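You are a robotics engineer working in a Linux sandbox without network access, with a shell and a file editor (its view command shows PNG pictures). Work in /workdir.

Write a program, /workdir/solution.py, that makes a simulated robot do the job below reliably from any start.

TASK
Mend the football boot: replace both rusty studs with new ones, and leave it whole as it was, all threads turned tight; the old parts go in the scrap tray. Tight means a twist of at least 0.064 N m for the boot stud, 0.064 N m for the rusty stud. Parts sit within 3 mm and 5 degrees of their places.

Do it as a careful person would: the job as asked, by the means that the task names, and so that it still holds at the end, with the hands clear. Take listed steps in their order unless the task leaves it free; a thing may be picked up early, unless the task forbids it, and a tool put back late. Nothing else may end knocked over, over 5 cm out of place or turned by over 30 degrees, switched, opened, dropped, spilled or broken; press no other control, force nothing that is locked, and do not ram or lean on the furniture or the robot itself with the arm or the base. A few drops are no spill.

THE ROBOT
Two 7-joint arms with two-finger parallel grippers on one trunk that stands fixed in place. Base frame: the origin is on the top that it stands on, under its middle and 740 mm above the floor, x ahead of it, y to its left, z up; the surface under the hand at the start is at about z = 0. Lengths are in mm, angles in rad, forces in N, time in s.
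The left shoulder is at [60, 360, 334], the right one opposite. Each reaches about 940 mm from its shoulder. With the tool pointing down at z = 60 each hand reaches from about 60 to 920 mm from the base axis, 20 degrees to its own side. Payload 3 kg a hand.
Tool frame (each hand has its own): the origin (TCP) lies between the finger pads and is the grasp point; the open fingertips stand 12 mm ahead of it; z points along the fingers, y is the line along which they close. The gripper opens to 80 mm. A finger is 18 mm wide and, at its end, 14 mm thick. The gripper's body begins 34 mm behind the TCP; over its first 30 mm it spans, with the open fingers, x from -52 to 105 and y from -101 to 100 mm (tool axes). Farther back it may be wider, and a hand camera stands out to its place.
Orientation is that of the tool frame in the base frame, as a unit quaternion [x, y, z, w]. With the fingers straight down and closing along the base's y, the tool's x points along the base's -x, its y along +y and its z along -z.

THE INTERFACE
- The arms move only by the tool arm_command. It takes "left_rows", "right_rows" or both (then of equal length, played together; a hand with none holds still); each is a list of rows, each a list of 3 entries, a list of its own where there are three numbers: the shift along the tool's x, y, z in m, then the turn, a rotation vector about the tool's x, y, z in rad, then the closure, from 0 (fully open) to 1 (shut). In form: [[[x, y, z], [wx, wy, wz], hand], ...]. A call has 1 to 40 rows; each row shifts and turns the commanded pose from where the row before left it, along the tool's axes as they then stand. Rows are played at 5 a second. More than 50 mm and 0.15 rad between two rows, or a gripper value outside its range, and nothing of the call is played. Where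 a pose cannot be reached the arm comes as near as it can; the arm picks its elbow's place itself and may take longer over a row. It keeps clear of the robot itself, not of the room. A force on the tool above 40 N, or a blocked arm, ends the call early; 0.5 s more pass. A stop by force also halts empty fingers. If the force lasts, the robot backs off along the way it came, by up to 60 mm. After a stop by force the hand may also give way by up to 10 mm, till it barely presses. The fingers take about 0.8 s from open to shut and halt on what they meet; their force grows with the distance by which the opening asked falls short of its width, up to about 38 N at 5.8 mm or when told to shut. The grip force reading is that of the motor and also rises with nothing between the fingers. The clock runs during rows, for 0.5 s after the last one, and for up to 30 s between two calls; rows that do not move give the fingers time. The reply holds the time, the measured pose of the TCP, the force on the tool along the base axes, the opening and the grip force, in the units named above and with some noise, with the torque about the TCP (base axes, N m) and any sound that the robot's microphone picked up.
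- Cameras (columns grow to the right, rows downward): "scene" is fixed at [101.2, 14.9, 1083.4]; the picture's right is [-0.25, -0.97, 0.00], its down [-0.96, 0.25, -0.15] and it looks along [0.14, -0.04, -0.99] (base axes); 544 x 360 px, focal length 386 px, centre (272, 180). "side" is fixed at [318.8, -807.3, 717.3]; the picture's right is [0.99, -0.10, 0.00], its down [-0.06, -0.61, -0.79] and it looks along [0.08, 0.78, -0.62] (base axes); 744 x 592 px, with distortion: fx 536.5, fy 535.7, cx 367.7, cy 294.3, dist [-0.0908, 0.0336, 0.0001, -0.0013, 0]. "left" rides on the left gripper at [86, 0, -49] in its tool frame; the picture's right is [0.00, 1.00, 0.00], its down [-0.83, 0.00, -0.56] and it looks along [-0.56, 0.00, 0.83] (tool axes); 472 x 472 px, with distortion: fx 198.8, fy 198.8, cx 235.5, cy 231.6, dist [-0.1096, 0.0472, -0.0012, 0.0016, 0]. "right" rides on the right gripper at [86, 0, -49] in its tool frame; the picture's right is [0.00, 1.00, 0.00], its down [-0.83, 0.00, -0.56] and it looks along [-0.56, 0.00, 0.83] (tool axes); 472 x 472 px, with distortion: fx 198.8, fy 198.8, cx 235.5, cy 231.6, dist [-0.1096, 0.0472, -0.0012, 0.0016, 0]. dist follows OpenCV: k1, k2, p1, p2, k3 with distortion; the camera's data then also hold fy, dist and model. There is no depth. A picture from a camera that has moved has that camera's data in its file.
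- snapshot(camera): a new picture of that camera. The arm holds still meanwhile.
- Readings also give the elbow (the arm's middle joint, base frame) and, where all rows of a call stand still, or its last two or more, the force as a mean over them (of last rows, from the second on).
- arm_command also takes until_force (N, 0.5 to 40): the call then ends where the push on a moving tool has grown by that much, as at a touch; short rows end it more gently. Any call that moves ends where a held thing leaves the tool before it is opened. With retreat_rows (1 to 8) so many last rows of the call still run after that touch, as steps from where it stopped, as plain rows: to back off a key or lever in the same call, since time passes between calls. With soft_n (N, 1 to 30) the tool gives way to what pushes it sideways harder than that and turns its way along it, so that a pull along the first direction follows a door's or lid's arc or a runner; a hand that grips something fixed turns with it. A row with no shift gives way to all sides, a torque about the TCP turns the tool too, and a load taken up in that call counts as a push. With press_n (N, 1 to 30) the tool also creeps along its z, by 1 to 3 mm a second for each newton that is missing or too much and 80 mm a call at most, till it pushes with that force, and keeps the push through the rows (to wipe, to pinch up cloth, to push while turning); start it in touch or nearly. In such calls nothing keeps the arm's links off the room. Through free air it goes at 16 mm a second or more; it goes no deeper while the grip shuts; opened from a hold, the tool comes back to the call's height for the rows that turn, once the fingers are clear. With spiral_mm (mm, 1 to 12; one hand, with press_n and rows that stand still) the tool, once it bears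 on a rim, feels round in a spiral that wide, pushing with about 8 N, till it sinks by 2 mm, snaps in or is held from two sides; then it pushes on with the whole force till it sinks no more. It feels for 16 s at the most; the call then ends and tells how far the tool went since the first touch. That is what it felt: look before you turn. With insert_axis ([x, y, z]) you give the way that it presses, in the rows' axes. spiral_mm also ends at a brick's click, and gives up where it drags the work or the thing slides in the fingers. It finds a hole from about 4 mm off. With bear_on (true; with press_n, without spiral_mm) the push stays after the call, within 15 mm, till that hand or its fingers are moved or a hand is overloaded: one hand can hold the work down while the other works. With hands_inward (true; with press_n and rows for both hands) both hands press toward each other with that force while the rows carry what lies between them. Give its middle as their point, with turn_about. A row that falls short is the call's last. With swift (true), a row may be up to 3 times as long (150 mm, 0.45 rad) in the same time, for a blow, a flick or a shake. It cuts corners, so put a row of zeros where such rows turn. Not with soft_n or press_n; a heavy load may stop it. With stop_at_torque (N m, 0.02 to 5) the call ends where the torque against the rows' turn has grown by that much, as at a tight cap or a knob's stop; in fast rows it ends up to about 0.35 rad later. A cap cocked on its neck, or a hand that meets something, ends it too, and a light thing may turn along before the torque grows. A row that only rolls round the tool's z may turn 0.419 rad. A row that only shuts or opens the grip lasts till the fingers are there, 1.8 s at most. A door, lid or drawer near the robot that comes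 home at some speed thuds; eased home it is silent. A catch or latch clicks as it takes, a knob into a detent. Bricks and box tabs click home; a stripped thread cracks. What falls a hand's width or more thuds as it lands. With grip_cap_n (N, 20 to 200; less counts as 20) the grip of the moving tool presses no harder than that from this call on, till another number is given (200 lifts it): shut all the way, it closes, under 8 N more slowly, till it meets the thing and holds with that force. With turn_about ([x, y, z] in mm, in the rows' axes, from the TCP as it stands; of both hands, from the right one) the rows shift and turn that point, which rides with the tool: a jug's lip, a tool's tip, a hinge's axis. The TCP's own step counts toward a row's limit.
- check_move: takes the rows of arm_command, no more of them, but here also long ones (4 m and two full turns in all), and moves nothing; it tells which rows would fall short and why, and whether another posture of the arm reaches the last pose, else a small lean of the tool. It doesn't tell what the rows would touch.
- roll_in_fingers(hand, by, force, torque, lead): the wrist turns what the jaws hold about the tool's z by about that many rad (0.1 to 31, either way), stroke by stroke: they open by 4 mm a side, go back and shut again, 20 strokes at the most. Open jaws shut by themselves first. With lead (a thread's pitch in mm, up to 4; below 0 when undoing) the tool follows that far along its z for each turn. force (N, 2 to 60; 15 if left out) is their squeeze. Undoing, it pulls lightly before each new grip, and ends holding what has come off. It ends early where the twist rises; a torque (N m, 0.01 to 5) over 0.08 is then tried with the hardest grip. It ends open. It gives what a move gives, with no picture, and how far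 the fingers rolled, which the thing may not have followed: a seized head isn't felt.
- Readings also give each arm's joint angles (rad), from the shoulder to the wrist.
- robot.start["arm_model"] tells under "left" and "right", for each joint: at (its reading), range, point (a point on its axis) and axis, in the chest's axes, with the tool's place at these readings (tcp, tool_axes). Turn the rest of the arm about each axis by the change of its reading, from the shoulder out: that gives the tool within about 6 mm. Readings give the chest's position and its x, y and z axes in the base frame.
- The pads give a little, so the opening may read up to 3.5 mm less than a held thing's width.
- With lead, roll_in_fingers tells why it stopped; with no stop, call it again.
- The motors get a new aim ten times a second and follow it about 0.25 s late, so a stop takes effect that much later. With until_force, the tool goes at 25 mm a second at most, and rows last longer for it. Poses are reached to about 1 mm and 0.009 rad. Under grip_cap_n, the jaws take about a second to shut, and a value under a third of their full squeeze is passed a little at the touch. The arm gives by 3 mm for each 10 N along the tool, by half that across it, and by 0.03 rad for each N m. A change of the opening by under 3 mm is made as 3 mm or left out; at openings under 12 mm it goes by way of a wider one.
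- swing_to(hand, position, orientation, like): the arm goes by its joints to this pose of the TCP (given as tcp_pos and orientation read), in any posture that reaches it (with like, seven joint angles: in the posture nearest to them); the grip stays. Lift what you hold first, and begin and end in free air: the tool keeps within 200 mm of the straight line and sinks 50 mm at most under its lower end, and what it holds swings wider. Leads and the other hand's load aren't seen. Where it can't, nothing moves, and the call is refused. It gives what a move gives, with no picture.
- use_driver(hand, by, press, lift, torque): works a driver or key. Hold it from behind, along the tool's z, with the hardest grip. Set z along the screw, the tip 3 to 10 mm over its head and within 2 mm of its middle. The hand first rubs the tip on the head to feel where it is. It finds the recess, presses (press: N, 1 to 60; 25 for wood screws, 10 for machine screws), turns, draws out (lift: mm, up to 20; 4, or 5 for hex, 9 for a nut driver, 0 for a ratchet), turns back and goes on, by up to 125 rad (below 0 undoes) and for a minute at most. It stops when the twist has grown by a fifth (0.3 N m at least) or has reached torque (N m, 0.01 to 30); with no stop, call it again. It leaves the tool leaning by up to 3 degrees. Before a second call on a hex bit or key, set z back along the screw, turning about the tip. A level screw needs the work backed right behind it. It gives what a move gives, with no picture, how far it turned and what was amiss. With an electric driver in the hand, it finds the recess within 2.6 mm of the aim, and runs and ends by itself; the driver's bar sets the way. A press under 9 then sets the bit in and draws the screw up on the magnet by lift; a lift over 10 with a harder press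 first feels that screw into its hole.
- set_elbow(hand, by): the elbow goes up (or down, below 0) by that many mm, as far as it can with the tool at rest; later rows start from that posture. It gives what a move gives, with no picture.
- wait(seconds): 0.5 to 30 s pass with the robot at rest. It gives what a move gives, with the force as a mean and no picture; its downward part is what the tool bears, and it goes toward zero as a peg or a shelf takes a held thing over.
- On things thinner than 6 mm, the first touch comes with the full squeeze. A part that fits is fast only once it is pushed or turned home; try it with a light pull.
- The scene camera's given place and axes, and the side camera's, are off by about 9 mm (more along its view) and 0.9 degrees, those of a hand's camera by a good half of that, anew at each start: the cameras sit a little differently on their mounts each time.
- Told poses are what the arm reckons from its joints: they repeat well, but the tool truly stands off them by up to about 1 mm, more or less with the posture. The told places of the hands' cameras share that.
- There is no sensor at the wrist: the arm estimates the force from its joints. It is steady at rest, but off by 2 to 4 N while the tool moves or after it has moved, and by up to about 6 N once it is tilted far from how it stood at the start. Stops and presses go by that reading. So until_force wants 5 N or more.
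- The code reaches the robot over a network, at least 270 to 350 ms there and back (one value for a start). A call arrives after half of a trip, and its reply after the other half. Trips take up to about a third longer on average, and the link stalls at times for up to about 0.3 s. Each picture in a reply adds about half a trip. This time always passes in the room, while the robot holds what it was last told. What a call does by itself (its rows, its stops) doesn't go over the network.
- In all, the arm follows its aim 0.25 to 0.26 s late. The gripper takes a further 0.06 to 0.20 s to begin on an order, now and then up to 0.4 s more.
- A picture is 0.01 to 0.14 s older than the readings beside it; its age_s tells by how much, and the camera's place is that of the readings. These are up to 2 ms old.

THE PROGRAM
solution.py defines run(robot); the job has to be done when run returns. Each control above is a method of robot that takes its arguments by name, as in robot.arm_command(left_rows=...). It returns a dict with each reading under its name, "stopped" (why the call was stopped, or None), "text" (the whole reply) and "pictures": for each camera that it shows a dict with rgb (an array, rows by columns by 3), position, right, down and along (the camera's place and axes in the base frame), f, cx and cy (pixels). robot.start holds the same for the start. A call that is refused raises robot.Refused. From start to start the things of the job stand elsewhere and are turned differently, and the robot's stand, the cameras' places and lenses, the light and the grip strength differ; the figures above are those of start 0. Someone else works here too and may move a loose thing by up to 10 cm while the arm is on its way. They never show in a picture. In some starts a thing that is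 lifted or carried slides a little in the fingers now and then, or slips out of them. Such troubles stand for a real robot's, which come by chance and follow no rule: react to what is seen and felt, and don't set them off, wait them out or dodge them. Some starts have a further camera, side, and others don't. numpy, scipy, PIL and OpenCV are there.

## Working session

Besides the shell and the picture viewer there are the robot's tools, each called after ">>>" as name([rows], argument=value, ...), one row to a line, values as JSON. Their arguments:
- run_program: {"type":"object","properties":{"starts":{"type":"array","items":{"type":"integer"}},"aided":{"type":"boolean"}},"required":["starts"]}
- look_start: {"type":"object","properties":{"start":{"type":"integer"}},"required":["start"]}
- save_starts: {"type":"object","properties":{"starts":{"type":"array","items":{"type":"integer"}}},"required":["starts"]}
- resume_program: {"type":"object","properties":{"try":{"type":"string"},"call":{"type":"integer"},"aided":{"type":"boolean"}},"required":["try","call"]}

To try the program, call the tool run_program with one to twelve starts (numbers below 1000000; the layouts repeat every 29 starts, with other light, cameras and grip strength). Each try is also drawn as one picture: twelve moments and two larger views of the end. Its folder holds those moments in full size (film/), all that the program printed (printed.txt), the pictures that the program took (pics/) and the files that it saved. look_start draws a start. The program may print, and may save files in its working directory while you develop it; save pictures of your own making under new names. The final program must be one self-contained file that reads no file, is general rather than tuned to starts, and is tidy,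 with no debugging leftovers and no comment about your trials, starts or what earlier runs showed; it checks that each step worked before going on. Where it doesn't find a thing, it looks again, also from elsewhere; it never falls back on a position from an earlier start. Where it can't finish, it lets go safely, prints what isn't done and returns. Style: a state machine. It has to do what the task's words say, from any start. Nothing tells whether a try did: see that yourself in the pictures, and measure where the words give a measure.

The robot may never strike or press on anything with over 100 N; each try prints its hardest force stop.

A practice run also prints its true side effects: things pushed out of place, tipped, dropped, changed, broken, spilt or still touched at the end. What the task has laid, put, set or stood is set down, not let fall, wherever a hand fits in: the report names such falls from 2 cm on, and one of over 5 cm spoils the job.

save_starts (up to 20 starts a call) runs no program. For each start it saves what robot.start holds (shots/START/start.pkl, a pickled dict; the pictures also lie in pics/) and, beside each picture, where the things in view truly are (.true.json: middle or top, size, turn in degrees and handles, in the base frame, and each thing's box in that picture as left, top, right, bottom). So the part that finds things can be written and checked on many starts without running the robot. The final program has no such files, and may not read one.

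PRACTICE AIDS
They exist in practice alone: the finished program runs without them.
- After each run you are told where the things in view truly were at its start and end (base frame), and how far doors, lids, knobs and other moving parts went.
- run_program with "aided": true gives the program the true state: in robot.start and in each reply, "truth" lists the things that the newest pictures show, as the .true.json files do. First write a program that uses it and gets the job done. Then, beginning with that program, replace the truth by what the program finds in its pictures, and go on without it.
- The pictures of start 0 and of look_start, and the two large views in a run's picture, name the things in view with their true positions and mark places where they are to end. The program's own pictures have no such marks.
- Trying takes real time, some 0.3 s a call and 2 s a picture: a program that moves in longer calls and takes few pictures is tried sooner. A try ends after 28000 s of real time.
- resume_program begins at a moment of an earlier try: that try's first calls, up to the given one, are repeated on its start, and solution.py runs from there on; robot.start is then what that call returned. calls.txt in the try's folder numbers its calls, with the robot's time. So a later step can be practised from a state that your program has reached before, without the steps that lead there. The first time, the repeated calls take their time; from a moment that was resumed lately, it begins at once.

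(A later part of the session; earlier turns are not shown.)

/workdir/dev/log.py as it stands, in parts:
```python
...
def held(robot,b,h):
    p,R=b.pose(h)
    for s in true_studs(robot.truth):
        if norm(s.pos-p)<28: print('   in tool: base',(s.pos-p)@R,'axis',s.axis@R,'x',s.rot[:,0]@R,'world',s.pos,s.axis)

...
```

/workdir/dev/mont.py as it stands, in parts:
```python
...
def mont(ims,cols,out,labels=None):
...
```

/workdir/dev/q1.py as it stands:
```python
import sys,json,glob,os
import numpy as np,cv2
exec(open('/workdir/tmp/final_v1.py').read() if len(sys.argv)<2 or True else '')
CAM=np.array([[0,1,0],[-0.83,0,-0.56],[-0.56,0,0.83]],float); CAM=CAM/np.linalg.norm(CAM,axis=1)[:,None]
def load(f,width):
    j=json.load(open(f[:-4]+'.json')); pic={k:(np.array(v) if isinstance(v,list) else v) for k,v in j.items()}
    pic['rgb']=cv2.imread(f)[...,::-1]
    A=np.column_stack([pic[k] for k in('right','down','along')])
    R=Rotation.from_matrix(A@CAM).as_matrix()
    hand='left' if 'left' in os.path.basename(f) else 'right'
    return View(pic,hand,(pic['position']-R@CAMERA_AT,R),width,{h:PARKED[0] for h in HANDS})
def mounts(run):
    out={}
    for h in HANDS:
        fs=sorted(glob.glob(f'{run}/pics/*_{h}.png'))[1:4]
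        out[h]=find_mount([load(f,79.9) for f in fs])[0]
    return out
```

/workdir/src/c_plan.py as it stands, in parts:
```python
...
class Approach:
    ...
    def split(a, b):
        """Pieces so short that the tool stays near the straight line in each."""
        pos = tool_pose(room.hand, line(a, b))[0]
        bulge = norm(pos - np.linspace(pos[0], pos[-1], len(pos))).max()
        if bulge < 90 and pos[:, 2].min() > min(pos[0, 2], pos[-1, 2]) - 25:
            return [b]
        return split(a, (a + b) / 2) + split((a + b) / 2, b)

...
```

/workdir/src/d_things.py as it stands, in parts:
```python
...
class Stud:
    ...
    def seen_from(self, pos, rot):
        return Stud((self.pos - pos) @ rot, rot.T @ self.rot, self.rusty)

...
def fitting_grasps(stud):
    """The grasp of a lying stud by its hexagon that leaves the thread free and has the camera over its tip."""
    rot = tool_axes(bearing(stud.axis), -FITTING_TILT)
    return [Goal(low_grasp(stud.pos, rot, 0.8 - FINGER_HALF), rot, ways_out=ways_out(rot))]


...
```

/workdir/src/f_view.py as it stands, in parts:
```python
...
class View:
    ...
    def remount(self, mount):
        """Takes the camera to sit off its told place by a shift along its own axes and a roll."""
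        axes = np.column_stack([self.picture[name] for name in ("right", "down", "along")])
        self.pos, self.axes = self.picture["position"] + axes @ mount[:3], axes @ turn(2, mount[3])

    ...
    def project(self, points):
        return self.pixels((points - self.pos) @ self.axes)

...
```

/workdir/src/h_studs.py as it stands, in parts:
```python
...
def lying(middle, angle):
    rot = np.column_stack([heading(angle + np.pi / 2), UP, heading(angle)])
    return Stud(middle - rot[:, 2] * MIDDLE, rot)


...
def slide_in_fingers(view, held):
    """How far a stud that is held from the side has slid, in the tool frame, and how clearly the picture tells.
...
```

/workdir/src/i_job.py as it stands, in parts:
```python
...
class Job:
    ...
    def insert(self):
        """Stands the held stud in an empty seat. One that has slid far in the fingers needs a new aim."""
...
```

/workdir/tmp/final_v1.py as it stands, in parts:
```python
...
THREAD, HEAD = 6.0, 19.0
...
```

View /workdir/tmp/m.png

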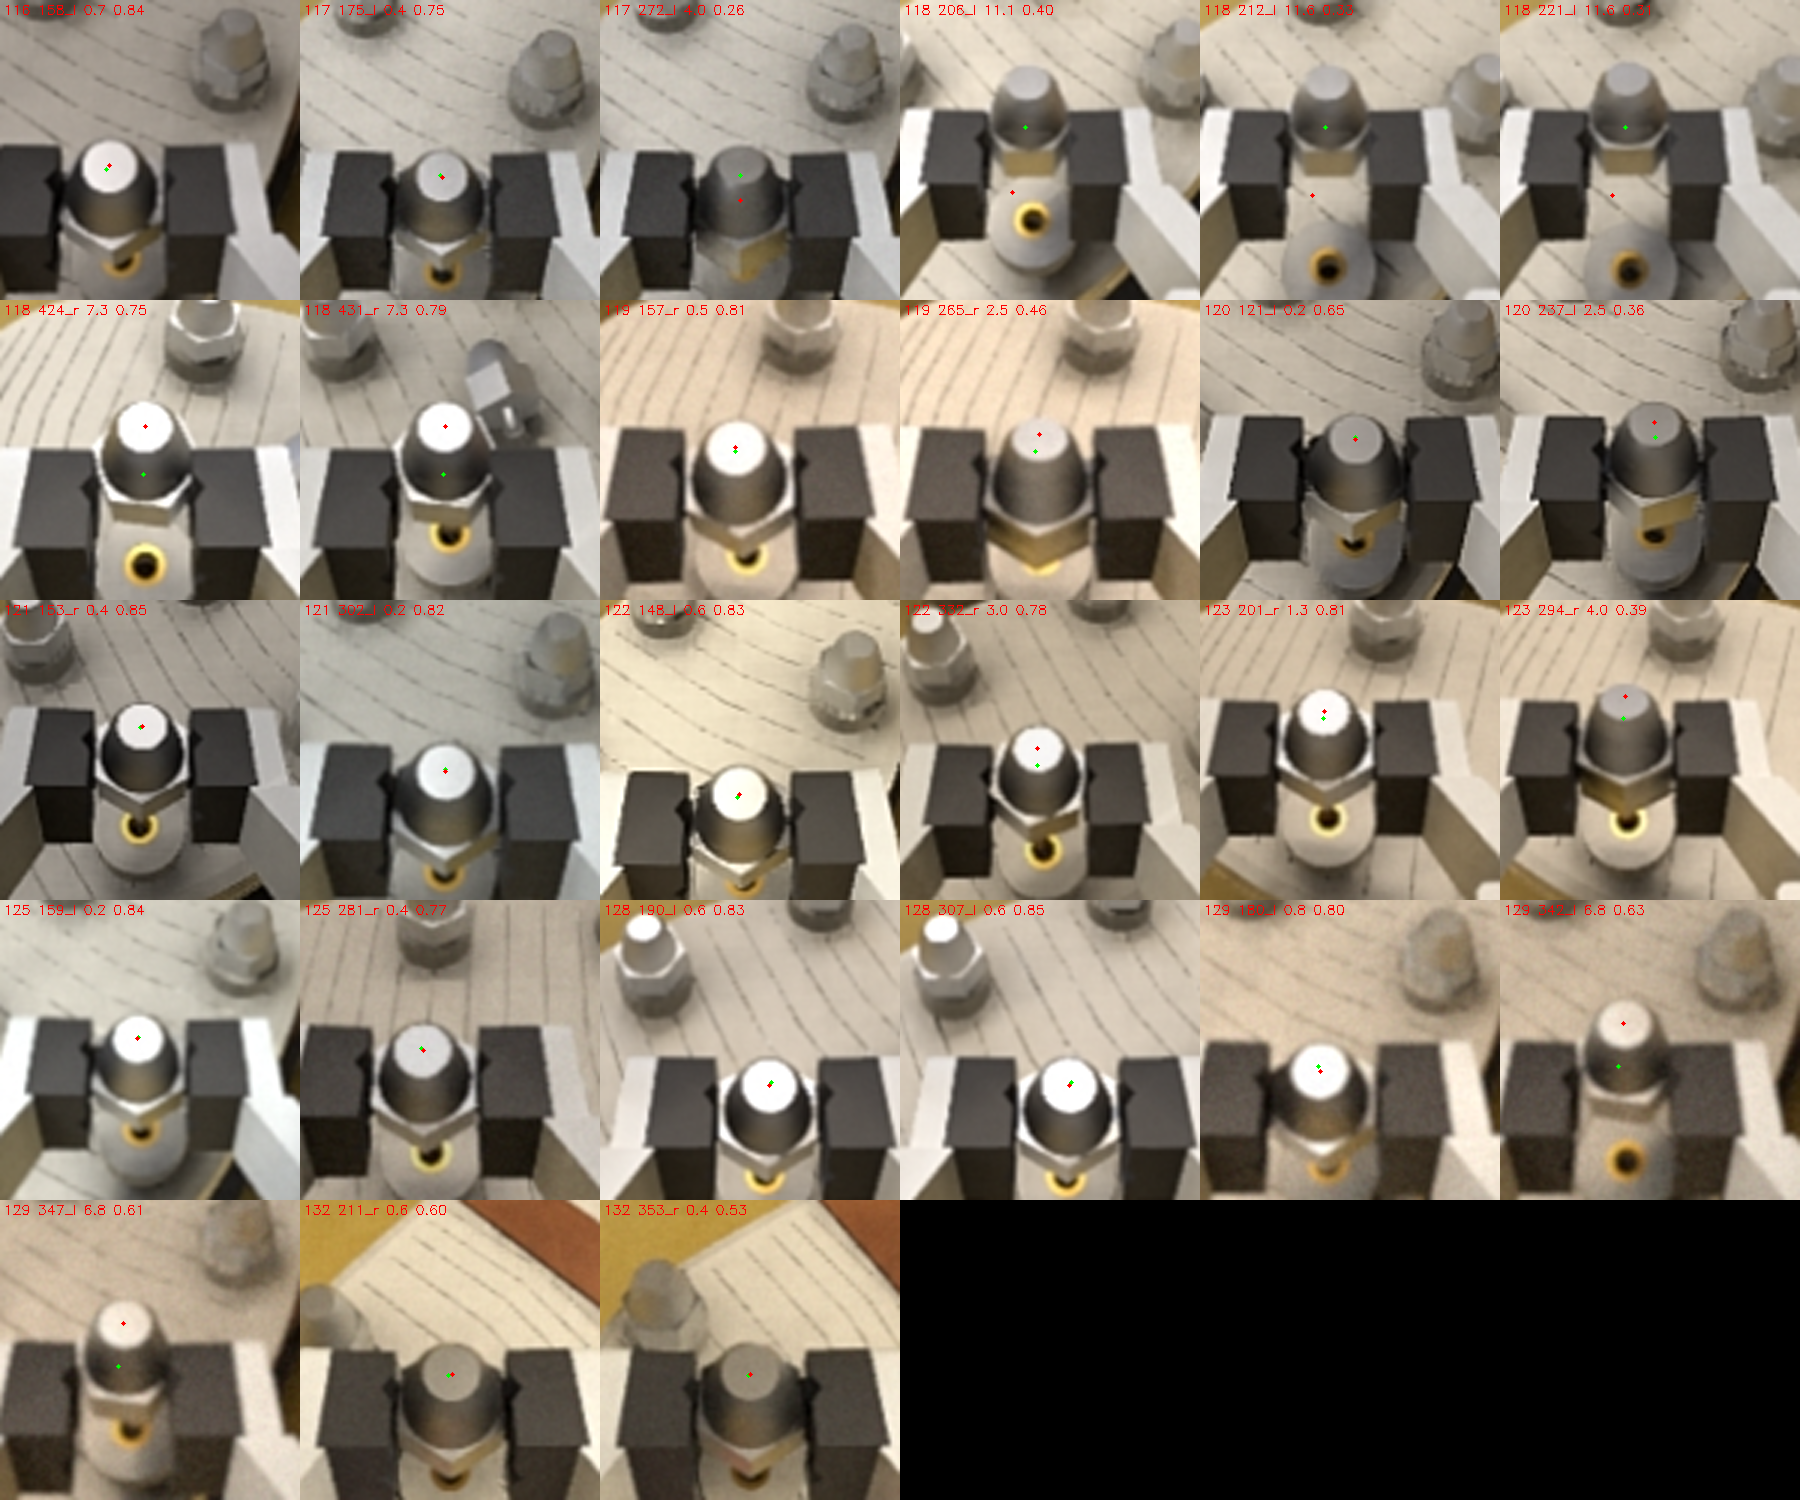

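```bash
cd /workdir && for d in runs/*; do if [ -f $d/log.txt ] && grep -q "lost its stud" $d/log.txt; then echo "== $d"; grep -B1 "lost its stud" $d/log.txt | grep -v "^--" | grep -v TROUBLE | cut -c1-110; grep -A400 "lost its stud" $d/log.txt | grep "fit 0\.[6-9]" | head -3; fi; done 2>/dev/null | head -120
```

```text
== runs/034_start58
[37] t236 swing r   -> [308.7, 108.2, 290.8] w 0.0 F [0.7, 0.7, -0.2] dq 0.09 heard: thud, thud stopped (right
[216] t770 arm_c l 12 {'until_force': 15} -> [281.7, -76.9, 178.6] w 0.0 F [-2.0, -0.2, 1.4]  stopped in row 5
  fit 0.87 [ 337. -352.    8.] ax [-0.6  0.8  0. ]  err [-1.9  0.   0. ] tool [1.7 0.  1. ] ang 1
  fit 0.75 [ 305. -392.    8.] ax [-0.9  0.5  0. ]  err [-1.5 -0.9  0. ] tool [ 1.3 -0.9  0.8] ang 1
  fit 0.86 [ 337. -352.    8.] ax [-0.6  0.8  0. ]  err [-1.9  0.3  0. ] tool [1.7 0.3 1. ] ang 1
== runs/035_start62
[407] t1488 arm_c l 27 {'until_force': 15} -> [314.0, -398.5, 55.8] w 0.0 F [0.3, -2.9, 0.4]  stopped in row 2
  fit 0.83 [ 386. -534.    8.] ax [0.7 0.7 0. ]  err [-0.8 -0.8  0. ] tool [0.9 0.3 0.5] ang 0
  fit 0.78 [ 386. -534.    8.] ax [0.8 0.6 0. ]  err [-1.2 -1.   0. ] tool [0.9 0.1 1.2] ang 2
  fit 0.82 [ 316. -404.    8.] ax [0.5 0.9 0. ]  err [-1.9  0.1  0. ] tool [1.7 0.1 1. ] ang 1
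== runs/035_start67
[178] t886 swing l   -> [514.6, 69.0, 332.4] w 0.0 F [2.8, 4.6, 3.4] dq 0.18 heard: thud stopped (left hand): 
[441] t1951 arm_c l 12 {'until_force': 10} -> [440.4, 439.9, 29.1] w 0.0 F [-0.7, -1.1, 2.1]  stops so far: 1,
[510] t2075 swing l   -> [579.2, 81.7, 303.6] w 0.0 F [-4.8, -6.8, -1.7] dq 0.52 heard: thud stops so far: 1, 
[586] t2268 arm_c l 40 {'until_force': 15} -> [689.5, 338.3, 94.6] w 0.0 F [-0.2, -2.5, 0.0]  stops so far: 1,
[685] t2483 swing l   -> [536.1, 450.1, 184.0] w 0.0 F [2.0, 0.6, 7.2] dq 0.62 heard: thud stops so far: 1, th
  fit 0.87 [160. -42.   8.] ax [0.2 1.  0. ]  err [ 0.8 -0.3  0. ] tool [ 0.2  0.9 -0. ] ang 0
  fit 0.83 [ 438. -400.    8.] ax [ 0.9 -0.4  0. ]  err [-2.9  0.2  0. ] tool [2.5 0.2 1.4] ang 1
  fit 0.65 [ 436. -399.    8.] ax [-0.9  0.5  0. ]  err [-5.4  1.5  0. ] tool [-5.4  1.   1.1] ang 4
== runs/035_start71
[220] t890 swing l   -> [390.5, 54.8, 245.1] w 0.0 F [-0.1, 0.8, -1.7] dq 0.03 heard: thud stops so far: 1, th
  fit 0.90 [142. -74.   8.] ax [-0.2 -1.   0. ]  err [1.1 2.1 0. ] tool [1.9 0.1 1.5] ang 0
== runs/035_start74
[54] t332 arm_c r 11 {'until_force': 15} -> [223.3, 76.9, 179.2] w 0.0 F [2.8, -2.9, 3.3]  stopped in row 4 (r
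== runs/036_start60
[253] t1289 swing l   -> [530.3, 21.7, 306.4] w 0.0 F [0.2, -1.2, 0.3] dq 0.08 heard: thud, thud, thud stopped
  fit 0.83 [10. 73.  8.] ax [ 0.8 -0.6  0. ]  err [-0.7 -0.   0. ] tool [0.5 0.3 0.3] ang 3
  fit 0.83 [11. 74.  8.] ax [ 0.8 -0.6  0. ]  err [0.1 0.5 0. ] tool [-0.3  0.4 -0.1] ang 1
  fit 0.87 [ 564. -278.    8.] ax [-0.7  0.7  0. ]  err [-0.6 -0.4  0. ] tool [-0.3  0.6 -0.2] ang 0
== runs/036_start63
[116] t694 swing l   -> [304.4, -209.5, 169.9] w 0.0 F [1.9, 1.2, 0.5] dq 0.79 heard: thud stopped (left hand)
[287] t1300 arm_c r 21 {'until_force': 6} -> [292.4, -84.0, 160.6] w 0.0 F [11.7, -7.9, 3.9]  stopped in row 1
  fit 0.71 [413.  66.   8.] ax [0.3 0.9 0. ]  err [-0.2  0.6  0. ] tool [-0.1  0.6 -0.1] ang 16
  fit 0.62 [416.  64.   8.] ax [0.3 0.9 0. ]  err [ 3.  -0.9  0. ] tool [-3.1 -0.1  0.2] ang 16
  fit 0.75 [ 479. -281.    8.] ax [-0.5  0.9  0. ]  err [-1.3  0.5  0. ] tool [ 1.2 -0.2  0.7] ang 17
== runs/036_start67
[156] t757 swing l   -> [511.6, 491.5, 241.3] w 0.0 F [1.7, -0.1, 2.9] dq 0.87 heard: thud stopped (left hand)
[338] t1412 swing r   -> [489.6, 121.9, 250.6] w 0.0 F [1.4, 0.0, -0.9] dq 0.35 heard: thud, thud stopped (rig
  fit 0.89 [160. -43.   8.] ax [0.2 1.  0. ]  err [ 0.7 -1.2  0. ] tool [-0.7  1.2  0.1] ang 0
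  fit 0.82 [ 444. -399.    8.] ax [-0.2 -1.   0. ]  err [-0.5  0.7  0. ] tool [0.4 0.7 0.3] ang 1
  fit 0.76 [ 445. -395.    8.] ax [0.2 1.  0. ]  err [0.3 5.3 0. ] tool [-5.1  0.8  1.1] ang 3
== runs/047_start98
[229] t1033 arm_c l 21 {'until_force': 15} -> [381.1, -321.9, 16.0] w 8.3 F [2.6, 0.1, -0.4]  stopped in row 4
  fit 0.75 [ 390. -347.    8.] ax [0.9 0.5 0. ]  
  fit 0.68 [ 384. -351.    8.] ax [-0.9 -0.5  0. ]  
  fit 0.81 [ 391. -347.    8.] ax [0.9 0.5 0. ]  
```

```bash
cd /workdir && ls runs | wc -l; du -sh runs; df -h . | tail -1; ls runs/047_start98/pics | head -20; ls runs/047_start98 | tail -30
```

```text
103
2.8G	runs
/dev/vda        252G  4.4G   77G   6% /
000_left.json
000_left.png
000_right.json
000_right.png
000_scene.json
000_scene.png
000_side.json
000_side.png
003_right.json
003_right.png
006_right.json
006_right.png
008_right.json
008_right.png
012_left.json
012_left.png
014_left.json
014_left.png
017_left.json
017_left.png
printed.txt
s003.pkl
s005.pkl
s007.pkl
s010.pkl
s012.pkl
s014.pkl
s022.pkl
s024.pkl
s039.pkl
s049.pkl
s051.pkl
s066.pkl
s077.pkl
s086.pkl
s094.pkl
s102.pkl
s119.pkl
s125.pkl
s135.pkl
s187.pkl
s196.pkl
s205.pkl
s256.pkl
s265.pkl
s273.pkl
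s282.pkl
s290.pkl
s318.pkl
solution.py
```

```bash
cd /workdir && cat > tmp/t2.py <<'EOF'
exec(open('/workdir/dev/q1.py').read())
import pickle
D=[]; seen=set()
for run in sorted(glob.glob('runs/0[34]*_start*')):
    if int(run[5:8])<34: continue
    fs=sorted(glob.glob(run+'/pics/*_*t.png'))
    if len(fs)<12: continue
    M=None; lastp=None
    for f in fs[8:]:
        j=json.load(open(f[:-4]+'.json'))
        if not (255<j['position'][2]<300 and abs(j['along'][2]+0.72)<0.04 and j['down'][2]<-0.6): continue
        key=(run.split('_')[1],tuple(np.round(j['position'],1)))
        if key in seen: continue
        seen.add(key)
        v=load(f,16.5)
        if M is None: M=mounts(run)
        tr=f[:-4]+'.true.json'
        D.append(dict(f=f,mount=M[v.hand]))
print(len(D)); pickle.dump(D,open('tmp/held.pkl','wb'))
EOF
OMP_NUM_THREADS=1 python3 tmp/t2.py; ls runs/035_start67/pics | sed -n 20,26p
```

```text
159
017_left.png
027_right.json
027_right.png
030_right.json
030_right.png
053_right.json
053_right.png
```

```bash
cd /workdir && cat > tmp/t3.py <<'EOF'
exec(open('/workdir/dev/q1.py').read())
import pickle
sys.path.insert(0,'/workdir/dev'); from mont import mont
np.set_printoptions(precision=2,suppress=True)
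if len(sys.argv)>1: exec(open(sys.argv[1]).read())
st=lying(np.array([0,0,8.]),0); g=fitting_grasps(st)[0]; held=st.seen_from(g.pos,g.rot)
D=pickle.load(open('tmp/held.pkl','rb')); ims=[];labs=[]
for i,d in enumerate(D):
    v=load(d['f'],16.5); v.remount(d['mount']); p,R=v.pose
    s,c=slide_in_fingers(v,held)
    u0=v.project(p+R@(held.pos+HEAD*held.axis)).astype(int)-[32,34]
    im=v.picture['rgb'][u0[1]:u0[1]+76,u0[0]:u0[0]+64,::-1]; im=cv2.resize(im,None,fx=2,fy=2,interpolation=cv2.INTER_CUBIC)
    for pt,col in((held.pos+HEAD*held.axis,(0,255,0)),(held.pos+HEAD*held.axis+s,(0,0,255))):
        u=(v.project(p+R@pt)-u0+.5)*2; cv2.circle(im,(int(u[0]),int(u[1])),2,col,-1)
    ims.append(im); labs.append('%d %.1f %.2f'%(i,s[2],c))
mont(ims[:84],12,'tmp/m.png',labs[:84]); mont(ims[84:],12,'tmp/m2.png',labs[84:])
EOF
OMP_NUM_THREADS=1 python3 tmp/t3.py
```

```text
(no output)
```

View /workdir/tmp/m.png

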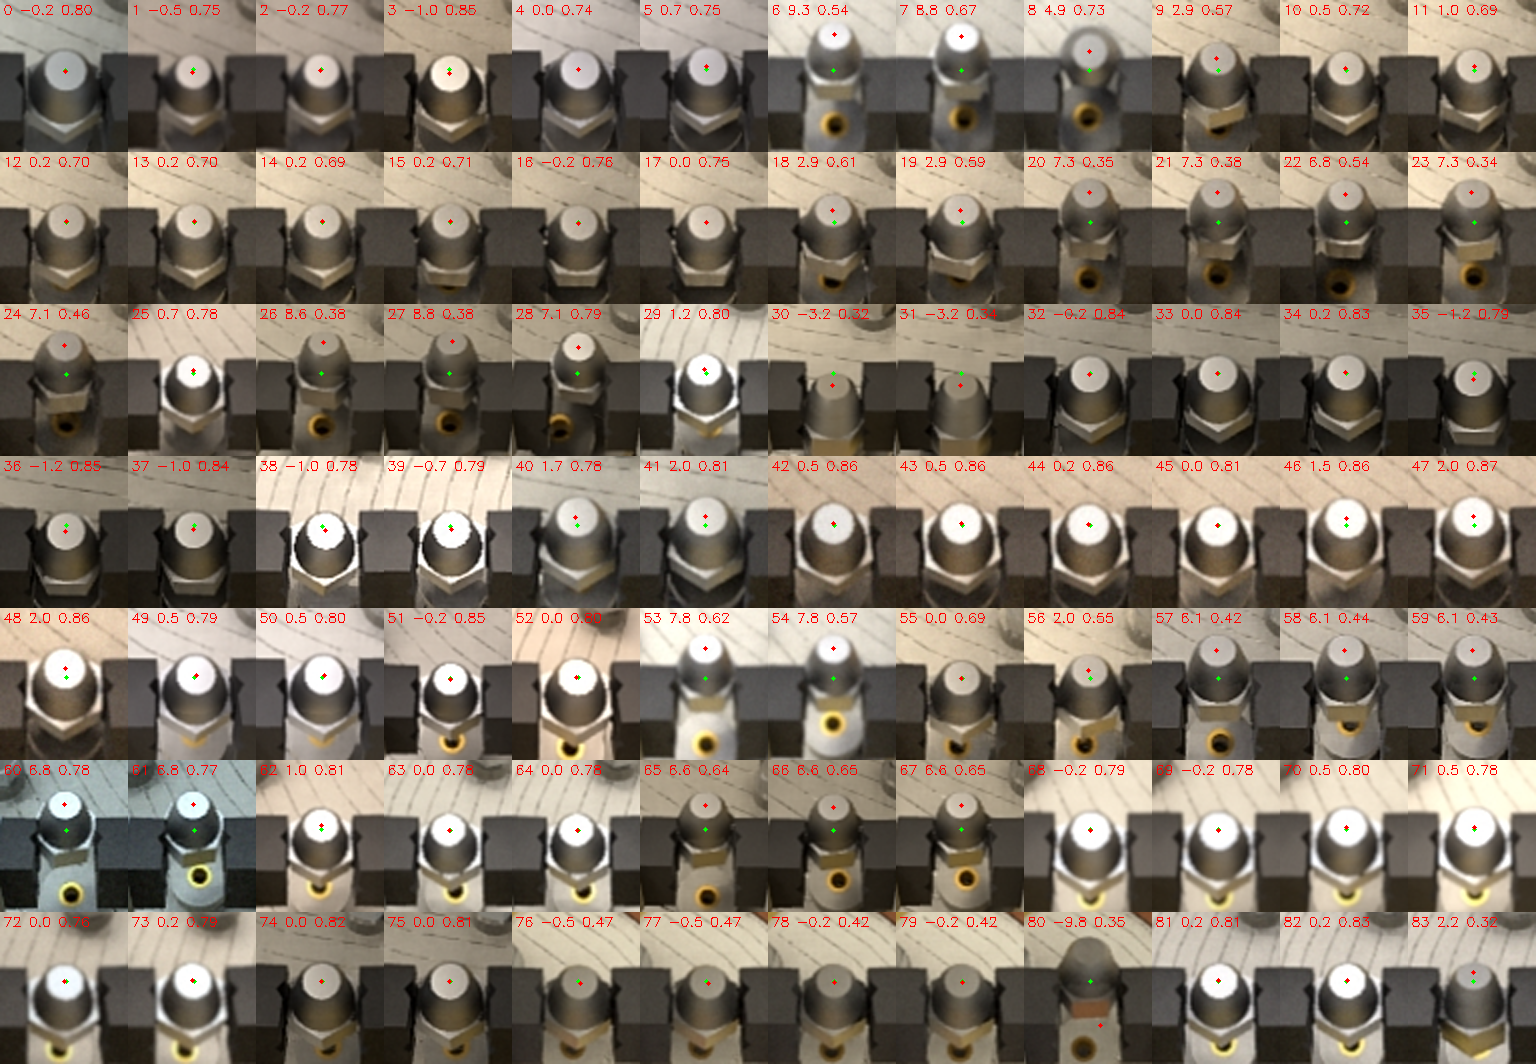

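View /workdir/tmp/m2.png

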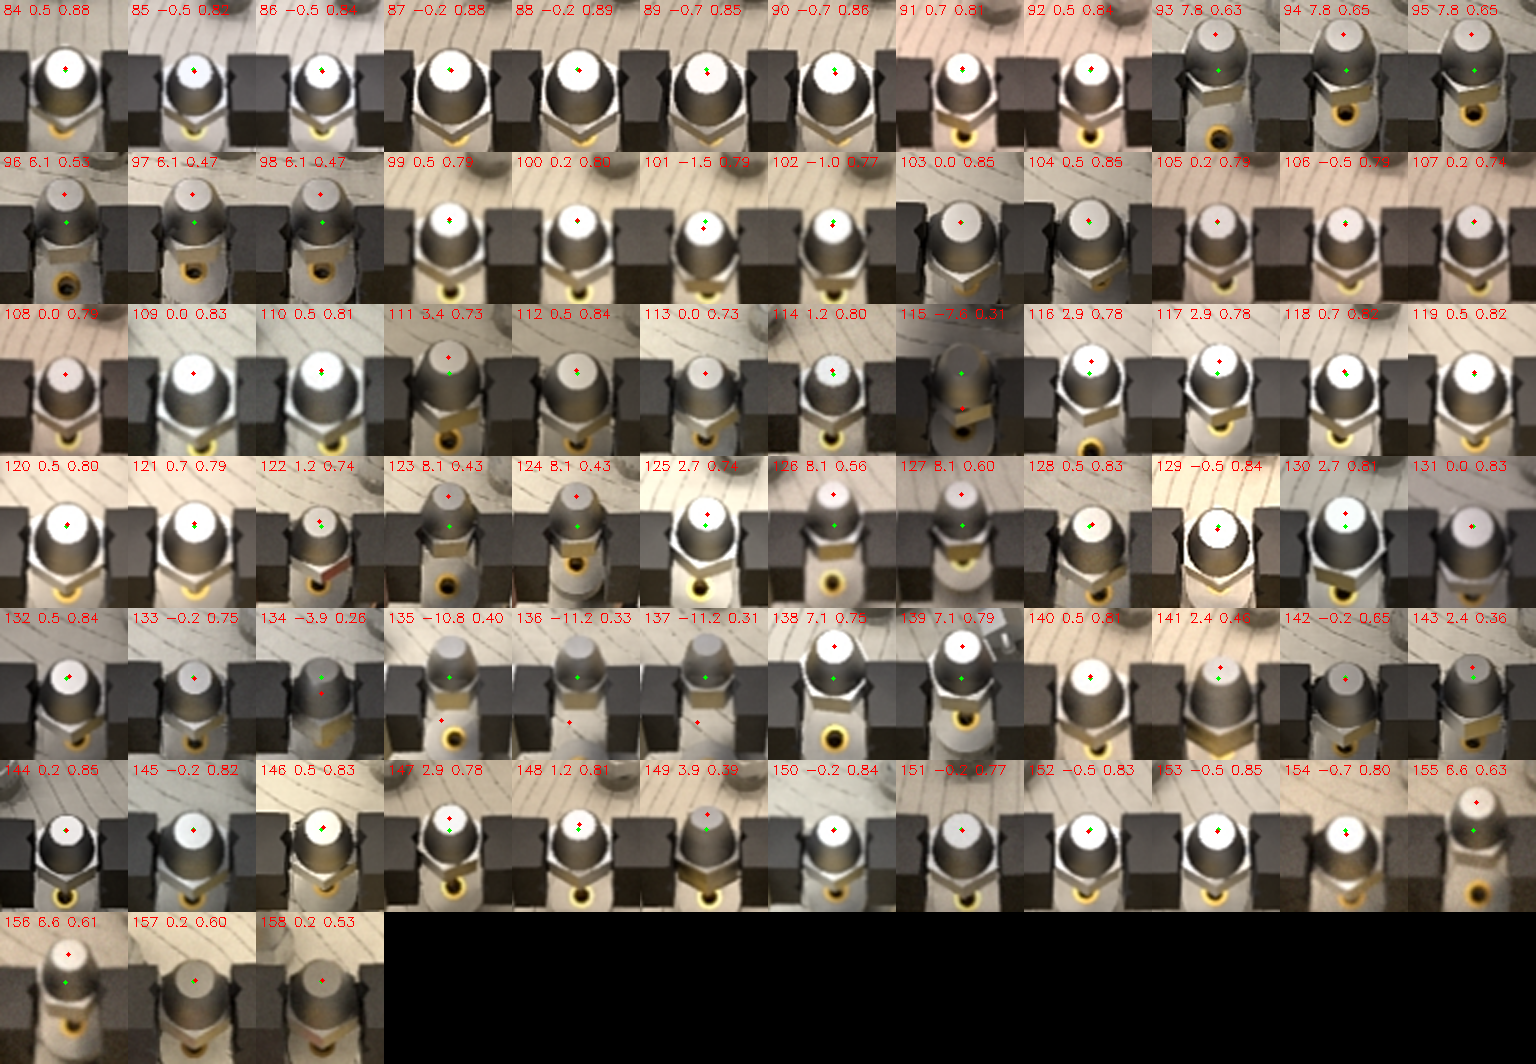

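```bash
cd /workdir && grep -H "before lowering" runs/03[4-9]*/log.txt runs/04*/log.txt | grep "\[ 0.98\|\[0.98" | sed 's/runs.//; s/.log.txt: *before lowering://' | cut -c1-170 | head -90; python3 - <<'EOF'
import pickle
d=pickle.load(open('/workdir/runs/035_start67/s003.pkl','rb')); print(d.keys()); print(d['truth'][0])
EOF
```

```text
034_start33 held mid [-2.6  0.   6.9] [ 0.98 -0.   -0.22] true [-0.6 -0.5  6.7] [ 0.98 -0.   -0.22] w 17.0
034_start57 held mid [-2.8  0.   7.4] [ 0.98 -0.01 -0.21] true [-3.8  0.3  7.8] [ 0.98  0.01 -0.22] w 16.9
034_start57 held mid [-2.8  0.   7.4] [ 0.98 -0.01 -0.21] true [-3.   0.5  5.3] [ 0.59  0.79 -0.16] w 15.1
034_start57 held mid [-2.3  0.   7.4] [ 0.98  0.   -0.21] true [-2.7  0.1  6.9] [ 0.98  0.   -0.21] w 16.9
034_start58 held mid [-2.3  0.   6.9] [ 0.98 -0.   -0.2 ] true [-3.2 -0.1  6.5] [ 0.98  0.01 -0.21] w 17.0
034_start58 held mid [-2.   0.   7.1] [ 0.98  0.   -0.2 ] true [-1.8  0.2  7.5] [ 0.98  0.   -0.2 ] w 16.8
034_start58 held mid [-2.   0.   7.9] [ 0.98 -0.   -0.21] true [ 0.4  0.4 13.5] [ 0.94  0.07 -0.32] w 14.6
034_start58 held mid [-1.6  0.   7. ] [ 0.98  0.   -0.21] true [-1.6  0.  15.1] [-0.05  1.   -0.06] w 14.6
034_start58 held mid [-1.7  0.   7.3] [ 0.98 -0.   -0.21] true [-2.1  0.3  7.2] [-0.98  0.04  0.19] w 16.8
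035_start59 held mid [-2.1  0.   6.9] [ 0.98 -0.   -0.21] true [-3.4 -0.8  6.7] [ 0.98  0.   -0.21] w 16.8
035_start59 held mid [-2.1  0.   6.9] [ 0.98 -0.   -0.21] true [-2.6 -0.8  8.1] [ 0.98 -0.01 -0.2 ] w 16.8
035_start60 held mid [-2.1  0.   7.2] [ 0.98 -0.   -0.21] true [-0.4  0.  15.4] [ 0.99  0.03 -0.15] w 14.8
035_start60 held mid [-2.1  0.   7.2] [ 0.98 -0.   -0.21] true [ 0.4  0.3 15.6] [ 0.98  0.01 -0.18] w 14.8
035_start60 held mid [-2.1  0.   7.2] [ 0.98 -0.   -0.21] true [ 2.1  0.2 16.3] [0.97 0.18 0.16] w 14.6
035_start60 held mid [-2.1  0.   7.2] [ 0.98 -0.   -0.21] true [ 3.5  0.2 15.1] [ 0.6   0.25 -0.76] w 14.6
035_start60 held mid [-2.1  0.   7.2] [ 0.98 -0.   -0.21] true [ 3.   0.1 15.8] [ 0.56  0.26 -0.79] w 14.6
035_start60 held mid [-2.1  0.   7.2] [ 0.98 -0.   -0.21] true [ 3.7 -0.6 15.1] [ 0.46  0.27 -0.85] w 14.6
035_start60 held mid [-2.1  0.   7.2] [ 0.98 -0.   -0.21] true [ 4.2 -0.2 14.5] [ 0.39  0.25 -0.89] w 14.6
035_start60 held mid [-2.1  0.   7.2] [ 0.98 -0.   -0.21] true [ 3.8  0.2 14.2] [ 0.39  0.25 -0.89] w 14.6
035_start60 held mid [-2.1  0.   7.2] [ 0.98 -0.   -0.21] true [ 3.2  0.3 14.2] [ 0.39  0.25 -0.89] w 14.6
035_start60 held mid [-2.1  0.   7.2] [ 0.98 -0.   -0.21] true [ 3.6  0.2 14.4] [ 0.38  0.25 -0.89] w 14.6
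035_start60 held mid [-2.1  0.   7.2] [ 0.98 -0.   -0.21] true [ 3.6  0.5 14.3] [ 0.39  0.25 -0.89] w 14.6
035_start62 held mid [-2.9  0.   7.4] [ 0.98 -0.   -0.21] true [-0.7 -0.6  9. ] [ 0.99  0.01 -0.14] w 16.5
035_start62 held mid [-2.9  0.   7.4] [ 0.98 -0.   -0.21] true [-1.3 -0.5  7.3] [ 0.98 -0.   -0.21] w 16.9
035_start62 held mid [-2.9  0.   7.4] [ 0.98 -0.   -0.21] true [-1.4 -0.4  8.3] [ 0.98  0.   -0.21] w 16.8
035_start62 held mid [-2.9  0.   7.4] [ 0.98 -0.   -0.21] true [-3.5  0.1  6.8] [ 0.98  0.01 -0.21] w 15.1
035_start62 held mid [-2.2  0.   7.1] [ 0.98 -0.   -0.21] true [-0.3 -0.1  6.7] [ 0.98 -0.02 -0.19] w 17.1
035_start62 held mid [-2.2  0.   7.1] [ 0.98 -0.   -0.21] true [-0.5 -0.2  6.7] [ 0.98 -0.   -0.2 ] w 17.1
035_start62 held mid [-2.2  0.   7.1] [ 0.98 -0.   -0.21] true [-1.3 -0.4  7. ] [ 0.98 -0.   -0.2 ] w 17.1
035_start62 held mid [-2.2  0.   7.1] [ 0.98 -0.   -0.21] true [-1.6 -0.1  7.2] [ 0.98  0.03 -0.19] w 16.9
035_start62 held mid [-2.   0.   6.4] [ 0.98  0.01 -0.21] true [-0.4 -0.5  6.4] [ 0.98 -0.01 -0.21] w 15.3
035_start62 held mid [-2.   0.   6.4] [ 0.98  0.01 -0.21] true [-0.8 -0.3  5.8] [ 0.98  0.01 -0.21] w 15.1
035_start62 held mid [-2.   0.   6.4] [ 0.98  0.01 -0.21] true [ 0.2 -0.3  6.3] [ 0.98  0.   -0.21] w 15.1
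035_start62 held mid [-2.   0.   6.4] [ 0.98  0.01 -0.21] true [-1.  -0.1  6.3] [ 0.87  0.46 -0.18] w 15.1
035_start62 held mid [-2.4  0.   7.2] [ 0.98 -0.   -0.21] true [-0.4 -0.7  9. ] [ 0.98 -0.05 -0.19] w 16.4
035_start62 held mid [-2.4  0.   7.2] [ 0.98 -0.   -0.21] true [-0.9  0.   8.9] [ 0.98 -0.06 -0.19] w 16.4
035_start62 held mid [-3.1  0.   7.4] [ 0.98 -0.   -0.21] true [-1.6  0.4 14.9] [ 0.99  0.04 -0.15] w 14.6
035_start62 held mid [-3.1  0.   7.4] [ 0.98 -0.   -0.21] true [-1.8  0.4 15. ] [ 0.99  0.04 -0.15] w 14.6
035_start62 held mid [-3.1  0.   7.4] [ 0.98 -0.   -0.21] true [-1.4 -0.2 14.7] [ 0.98  0.01 -0.19] w 14.8
035_start62 held mid [-3.1  0.   7.4] [ 0.98 -0.   -0.21] true [-1.8  0.4 15.1] [ 0.98 -0.02 -0.19] w 14.8
035_start62 held mid [-2.4  0.   7.4] [ 0.98 -0.   -0.2 ] true [-0.3 -0.4 13.6] [ 0.96  0.05 -0.28] w 14.8
035_start62 held mid [-2.4  0.   7.4] [ 0.98 -0.   -0.2 ] true [ 0.  -0.5 13.6] [ 0.97  0.03 -0.24] w 14.8
035_start64 held mid [-1.5  0.   7.8] [ 0.98  0.   -0.2 ] true [-2.5 -0.9  8.1] [ 0.98  0.02 -0.22] w 16.8
035_start67 held mid [-0.8  0.   7.2] [ 0.98 -0.01 -0.2 ] true [-0.7  0.4 14.7] [ 0.97  0.11 -0.23] w 15.0
035_start67 held mid [-0.8  0.   7.2] [ 0.98 -0.01 -0.2 ] true [-0.   0.7 14.8] [ 0.97  0.1  -0.22] w 14.8
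035_start67 held mid [-0.8  0.   7.2] [ 0.98 -0.01 -0.2 ] true [ 0.4  0.9 15.4] [ 0.98  0.08 -0.2 ] w 14.6
035_start67 held mid [-2.4  0.   6.6] [ 0.98  0.   -0.21] true [0.2 0.1 6.2] [ 0.99  0.   -0.15] w 17.2
035_start67 held mid [-2.6  0.   6.8] [ 0.98  0.   -0.21] true [-2.   0.6  0.2] [ 0.91  0.1  -0.4 ] w 15.1
035_start67 held mid [-2.6  0.   6.8] [ 0.98  0.   -0.21] true [-1.2  0.1  0.3] [ 0.91  0.1  -0.4 ] w 15.1
035_start67 held mid [-2.6  0.   6.8] [ 0.98  0.   -0.21] true [-1.4 -0.4  0.1] [ 0.9   0.11 -0.41] w 15.1
035_start71 held mid [-2.4  0.   7.2] [ 0.98 -0.   -0.21] true [-2.  -0.4  7.4] [ 0.98  0.   -0.21] w 17.0
035_start71 held mid [-2.4  0.   7.2] [ 0.98 -0.   -0.21] true [-2.8 -0.5  7.2] [ 0.98 -0.   -0.21] w 17.0
035_start71 held mid [-2.4  0.   7.2] [ 0.98 -0.   -0.21] true [-3.  -0.6  7.8] [ 0.98  0.   -0.21] w 16.6
035_start71 held mid [-2.4  0.   7.2] [ 0.98 -0.   -0.21] true [-3.1  0.1  8.9] [ 0.98 -0.01 -0.19] w 16.6
035_start71 held mid [-2.8  0.   6.9] [ 0.98 -0.   -0.21] true [-2.3 -0.7  6.3] [ 0.98  0.02 -0.18] w 15.0
035_start71 held mid [-2.8  0.   6.9] [ 0.98 -0.   -0.21] true [-3.6 -0.4  6.8] [ 0.98 -0.   -0.21] w 15.0
035_start71 held mid [-2.8  0.   6.9] [ 0.98 -0.   -0.21] true [-2.9 -0.8  6.4] [ 0.98 -0.   -0.19] w 15.0
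035_start77 held mid [-2.   0.   7.2] [ 0.98 -0.   -0.21] true [-3.5 -0.4  7.8] [ 0.98 -0.   -0.18] w 17.1
035_start77 held mid [-2.   0.   7.2] [ 0.98 -0.   -0.21] true [-4.1 -0.5  7.8] [ 0.98 -0.   -0.21] w 16.8
035_start77 held mid [-1.   0.   7.6] [ 0.98  0.   -0.21] true [1.3 0.1 7.1] [ 0.98 -0.   -0.21] w 16.8
035_start77 held mid [-1.   0.   7.6] [ 0.98  0.   -0.21] true [1.3 0.3 8. ] [ 0.98  0.01 -0.21] w 16.8
035_start83 held mid [-1.9  0.   7.2] [ 0.98  0.   -0.21] true [-0.5 -0.2  7.1] [ 0.98  0.   -0.21] w 16.9
035_start83 held mid [-1.9  0.   7.2] [ 0.98  0.   -0.21] true [-1.  -0.3  6.9] [ 0.98 -0.   -0.21] w 16.9
035_start83 held mid [-1.9  0.   7.2] [ 0.98  0.   -0.21] true [-1.3  0.   7. ] [ 0.98 -0.01 -0.22] w 16.9
035_start83 held mid [-1.9  0.   7.2] [ 0.98  0.   -0.21] true [-0.5  0.3  5.6] [ 0.98  0.   -0.21] w 16.9
035_start83 held mid [-3.   0.   7.5] [ 0.98 -0.   -0.21] true [-3.4  0.2  7.9] [ 0.98 -0.   -0.2 ] w 16.9
035_start83 held mid [-1.1  0.   7.4] [ 0.98 -0.   -0.21] true [ 1.  -0.3  7.5] [ 0.98 -0.   -0.19] w 16.9
035_start83 held mid [-1.1  0.   7.4] [ 0.98 -0.   -0.21] true [-0.5  0.3  7.6] [ 0.98  0.   -0.21] w 16.9
035_start83 held mid [-1.1  0.   7.4] [ 0.98 -0.   -0.21] true [-0.2  0.4  7.7] [ 0.98 -0.   -0.21] w 16.9
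036_start59 held mid [-2.5 -0.8  7.9] [ 0.98  0.01 -0.21] true [-2.3 -0.6  7.8] [ 0.98  0.01 -0.19] w 16.8
036_start59 held mid [-1.8  0.5  7.7] [ 0.98 -0.   -0.21] true [-2.1  0.   7.5] [ 0.98  0.   -0.2 ] w 17.0
036_start60 held mid [-2.1 -0.2  7.6] [ 0.98  0.   -0.21] true [-2.   0.3  6.8] [ 0.98  0.   -0.21] w 16.9
036_start60 held mid [-0.3 -0.8 15. ] [ 0.98  0.   -0.2 ] true [-1.5  0.2 15.2] [ 0.98 -0.05 -0.2 ] w 14.8
036_start62 held mid [-2.5  0.2  7.5] [ 0.98 -0.   -0.21] true [-2.1  0.1  7.8] [ 0.98  0.   -0.21] w 16.9
036_start62 held mid [-2.   0.2  9.5] [ 0.98 -0.   -0.21] true [-2.   0.1  9.5] [ 0.98  0.01 -0.17] w 16.5
036_start63 held mid [-1.1 -0.5 12.8] [ 0.98 -0.   -0.21] true [-4.2 -0.5 13.8] [ 0.99 -0.05 -0.12] w 14.6
036_start63 held mid [-1.1  0.  15.3] [ 0.98 -0.   -0.21] true [-1.5 -0.7 14.8] [ 0.98 -0.04 -0.18] w 14.8
036_start64 held mid [-1.5 -0.2  7.7] [ 0.98  0.   -0.21] true [-0.4  0.4  7.6] [ 0.98 -0.   -0.22] w 16.8
036_start67 held mid [-2.2  0.2  7.5] [ 0.98 -0.   -0.21] true [-2.1 -0.2  6.8] [ 0.98  0.   -0.19] w 16.8
036_start67 held mid [-0.5  0.8 14. ] [ 0.98  0.   -0.2 ] true [-0.1 -0.  13.2] [ 0.98 -0.02 -0.18] w 15.0
036_start70 held mid [-2.6  0.5  7.4] [ 0.98  0.   -0.2 ] true [-2.2  0.1  6. ] [ 0.98  0.   -0.18] w 17.2
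036_start70 held mid [-1.5  0.5  7.8] [ 0.98 -0.   -0.21] true [-1.4 -0.1  6.5] [ 0.98  0.   -0.2 ] w 16.9
036_start71 held mid [-2.  -0.2  7.5] [ 0.98 -0.   -0.21] true [-3.  -0.2  7.7] [ 0.98 -0.   -0.21] w 16.6
036_start71 held mid [-2.  -0.2  7.5] [ 0.98 -0.   -0.21] true [-2.7 -0.   7.3] [ 0.98 -0.   -0.19] w 16.6
036_start71 held mid [-2.5 -0.5  8.8] [ 0.98  0.   -0.21] true [-1.4 -0.8  8. ] [ 0.98  0.01 -0.19] w 17.0
036_start74 held mid [-2.4  0.8  7.9] [ 0.98  0.01 -0.21] true [-2.7 -0.3  7.6] [ 0.98  0.   -0.19] w 17.1
036_start74 held mid [-2.3  0.5  8.2] [ 0.98  0.01 -0.21] true [-2.5  0.1  7.9] [ 0.98  0.01 -0.19] w 16.8
036_start74 held mid [-2.2  0.   7.3] [ 0.98  0.   -0.21] true [-0.9 -0.4 13.9] [ 0.99 -0.05 -0.14] w 14.8
036_start79 held mid [-2.1  0.5  8.4] [ 0.98  0.   -0.21] true [-1.9 -0.3  7.6] [ 0.98 -0.   -0.19] w 16.8
036_start79 held mid [-1.8  0.5 10.1] [ 0.98 -0.   -0.21] true [-3.2 -0.2  5.9] [ 0.97  0.25 -0.08] w 16.8
dict_keys(['stopped', 'text', 'time', 'left_tcp_pos', 'left_orientation', 'left_force', 'left_torque', 'left_width', 'left_grasp_force', 'left_joint angles', 'left_elbow', 'right_tcp_pos', 'right_orientation', 'right_force', 'right_torque', 'right_width', 'right_grasp_force', 'right_joint angles', 'right_elbow', 'chest position', 'chest axes', 'truth', 'pictures', 'taken'])
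{'name': 'boot stud', 'centre': [266.0, 108.0, 150.0], 'size': [18.0, 16.0, 25.0], 'yaw': -90.0, 'tilt': 0, 'foot_top_z': [137.0, 162.0]}
```

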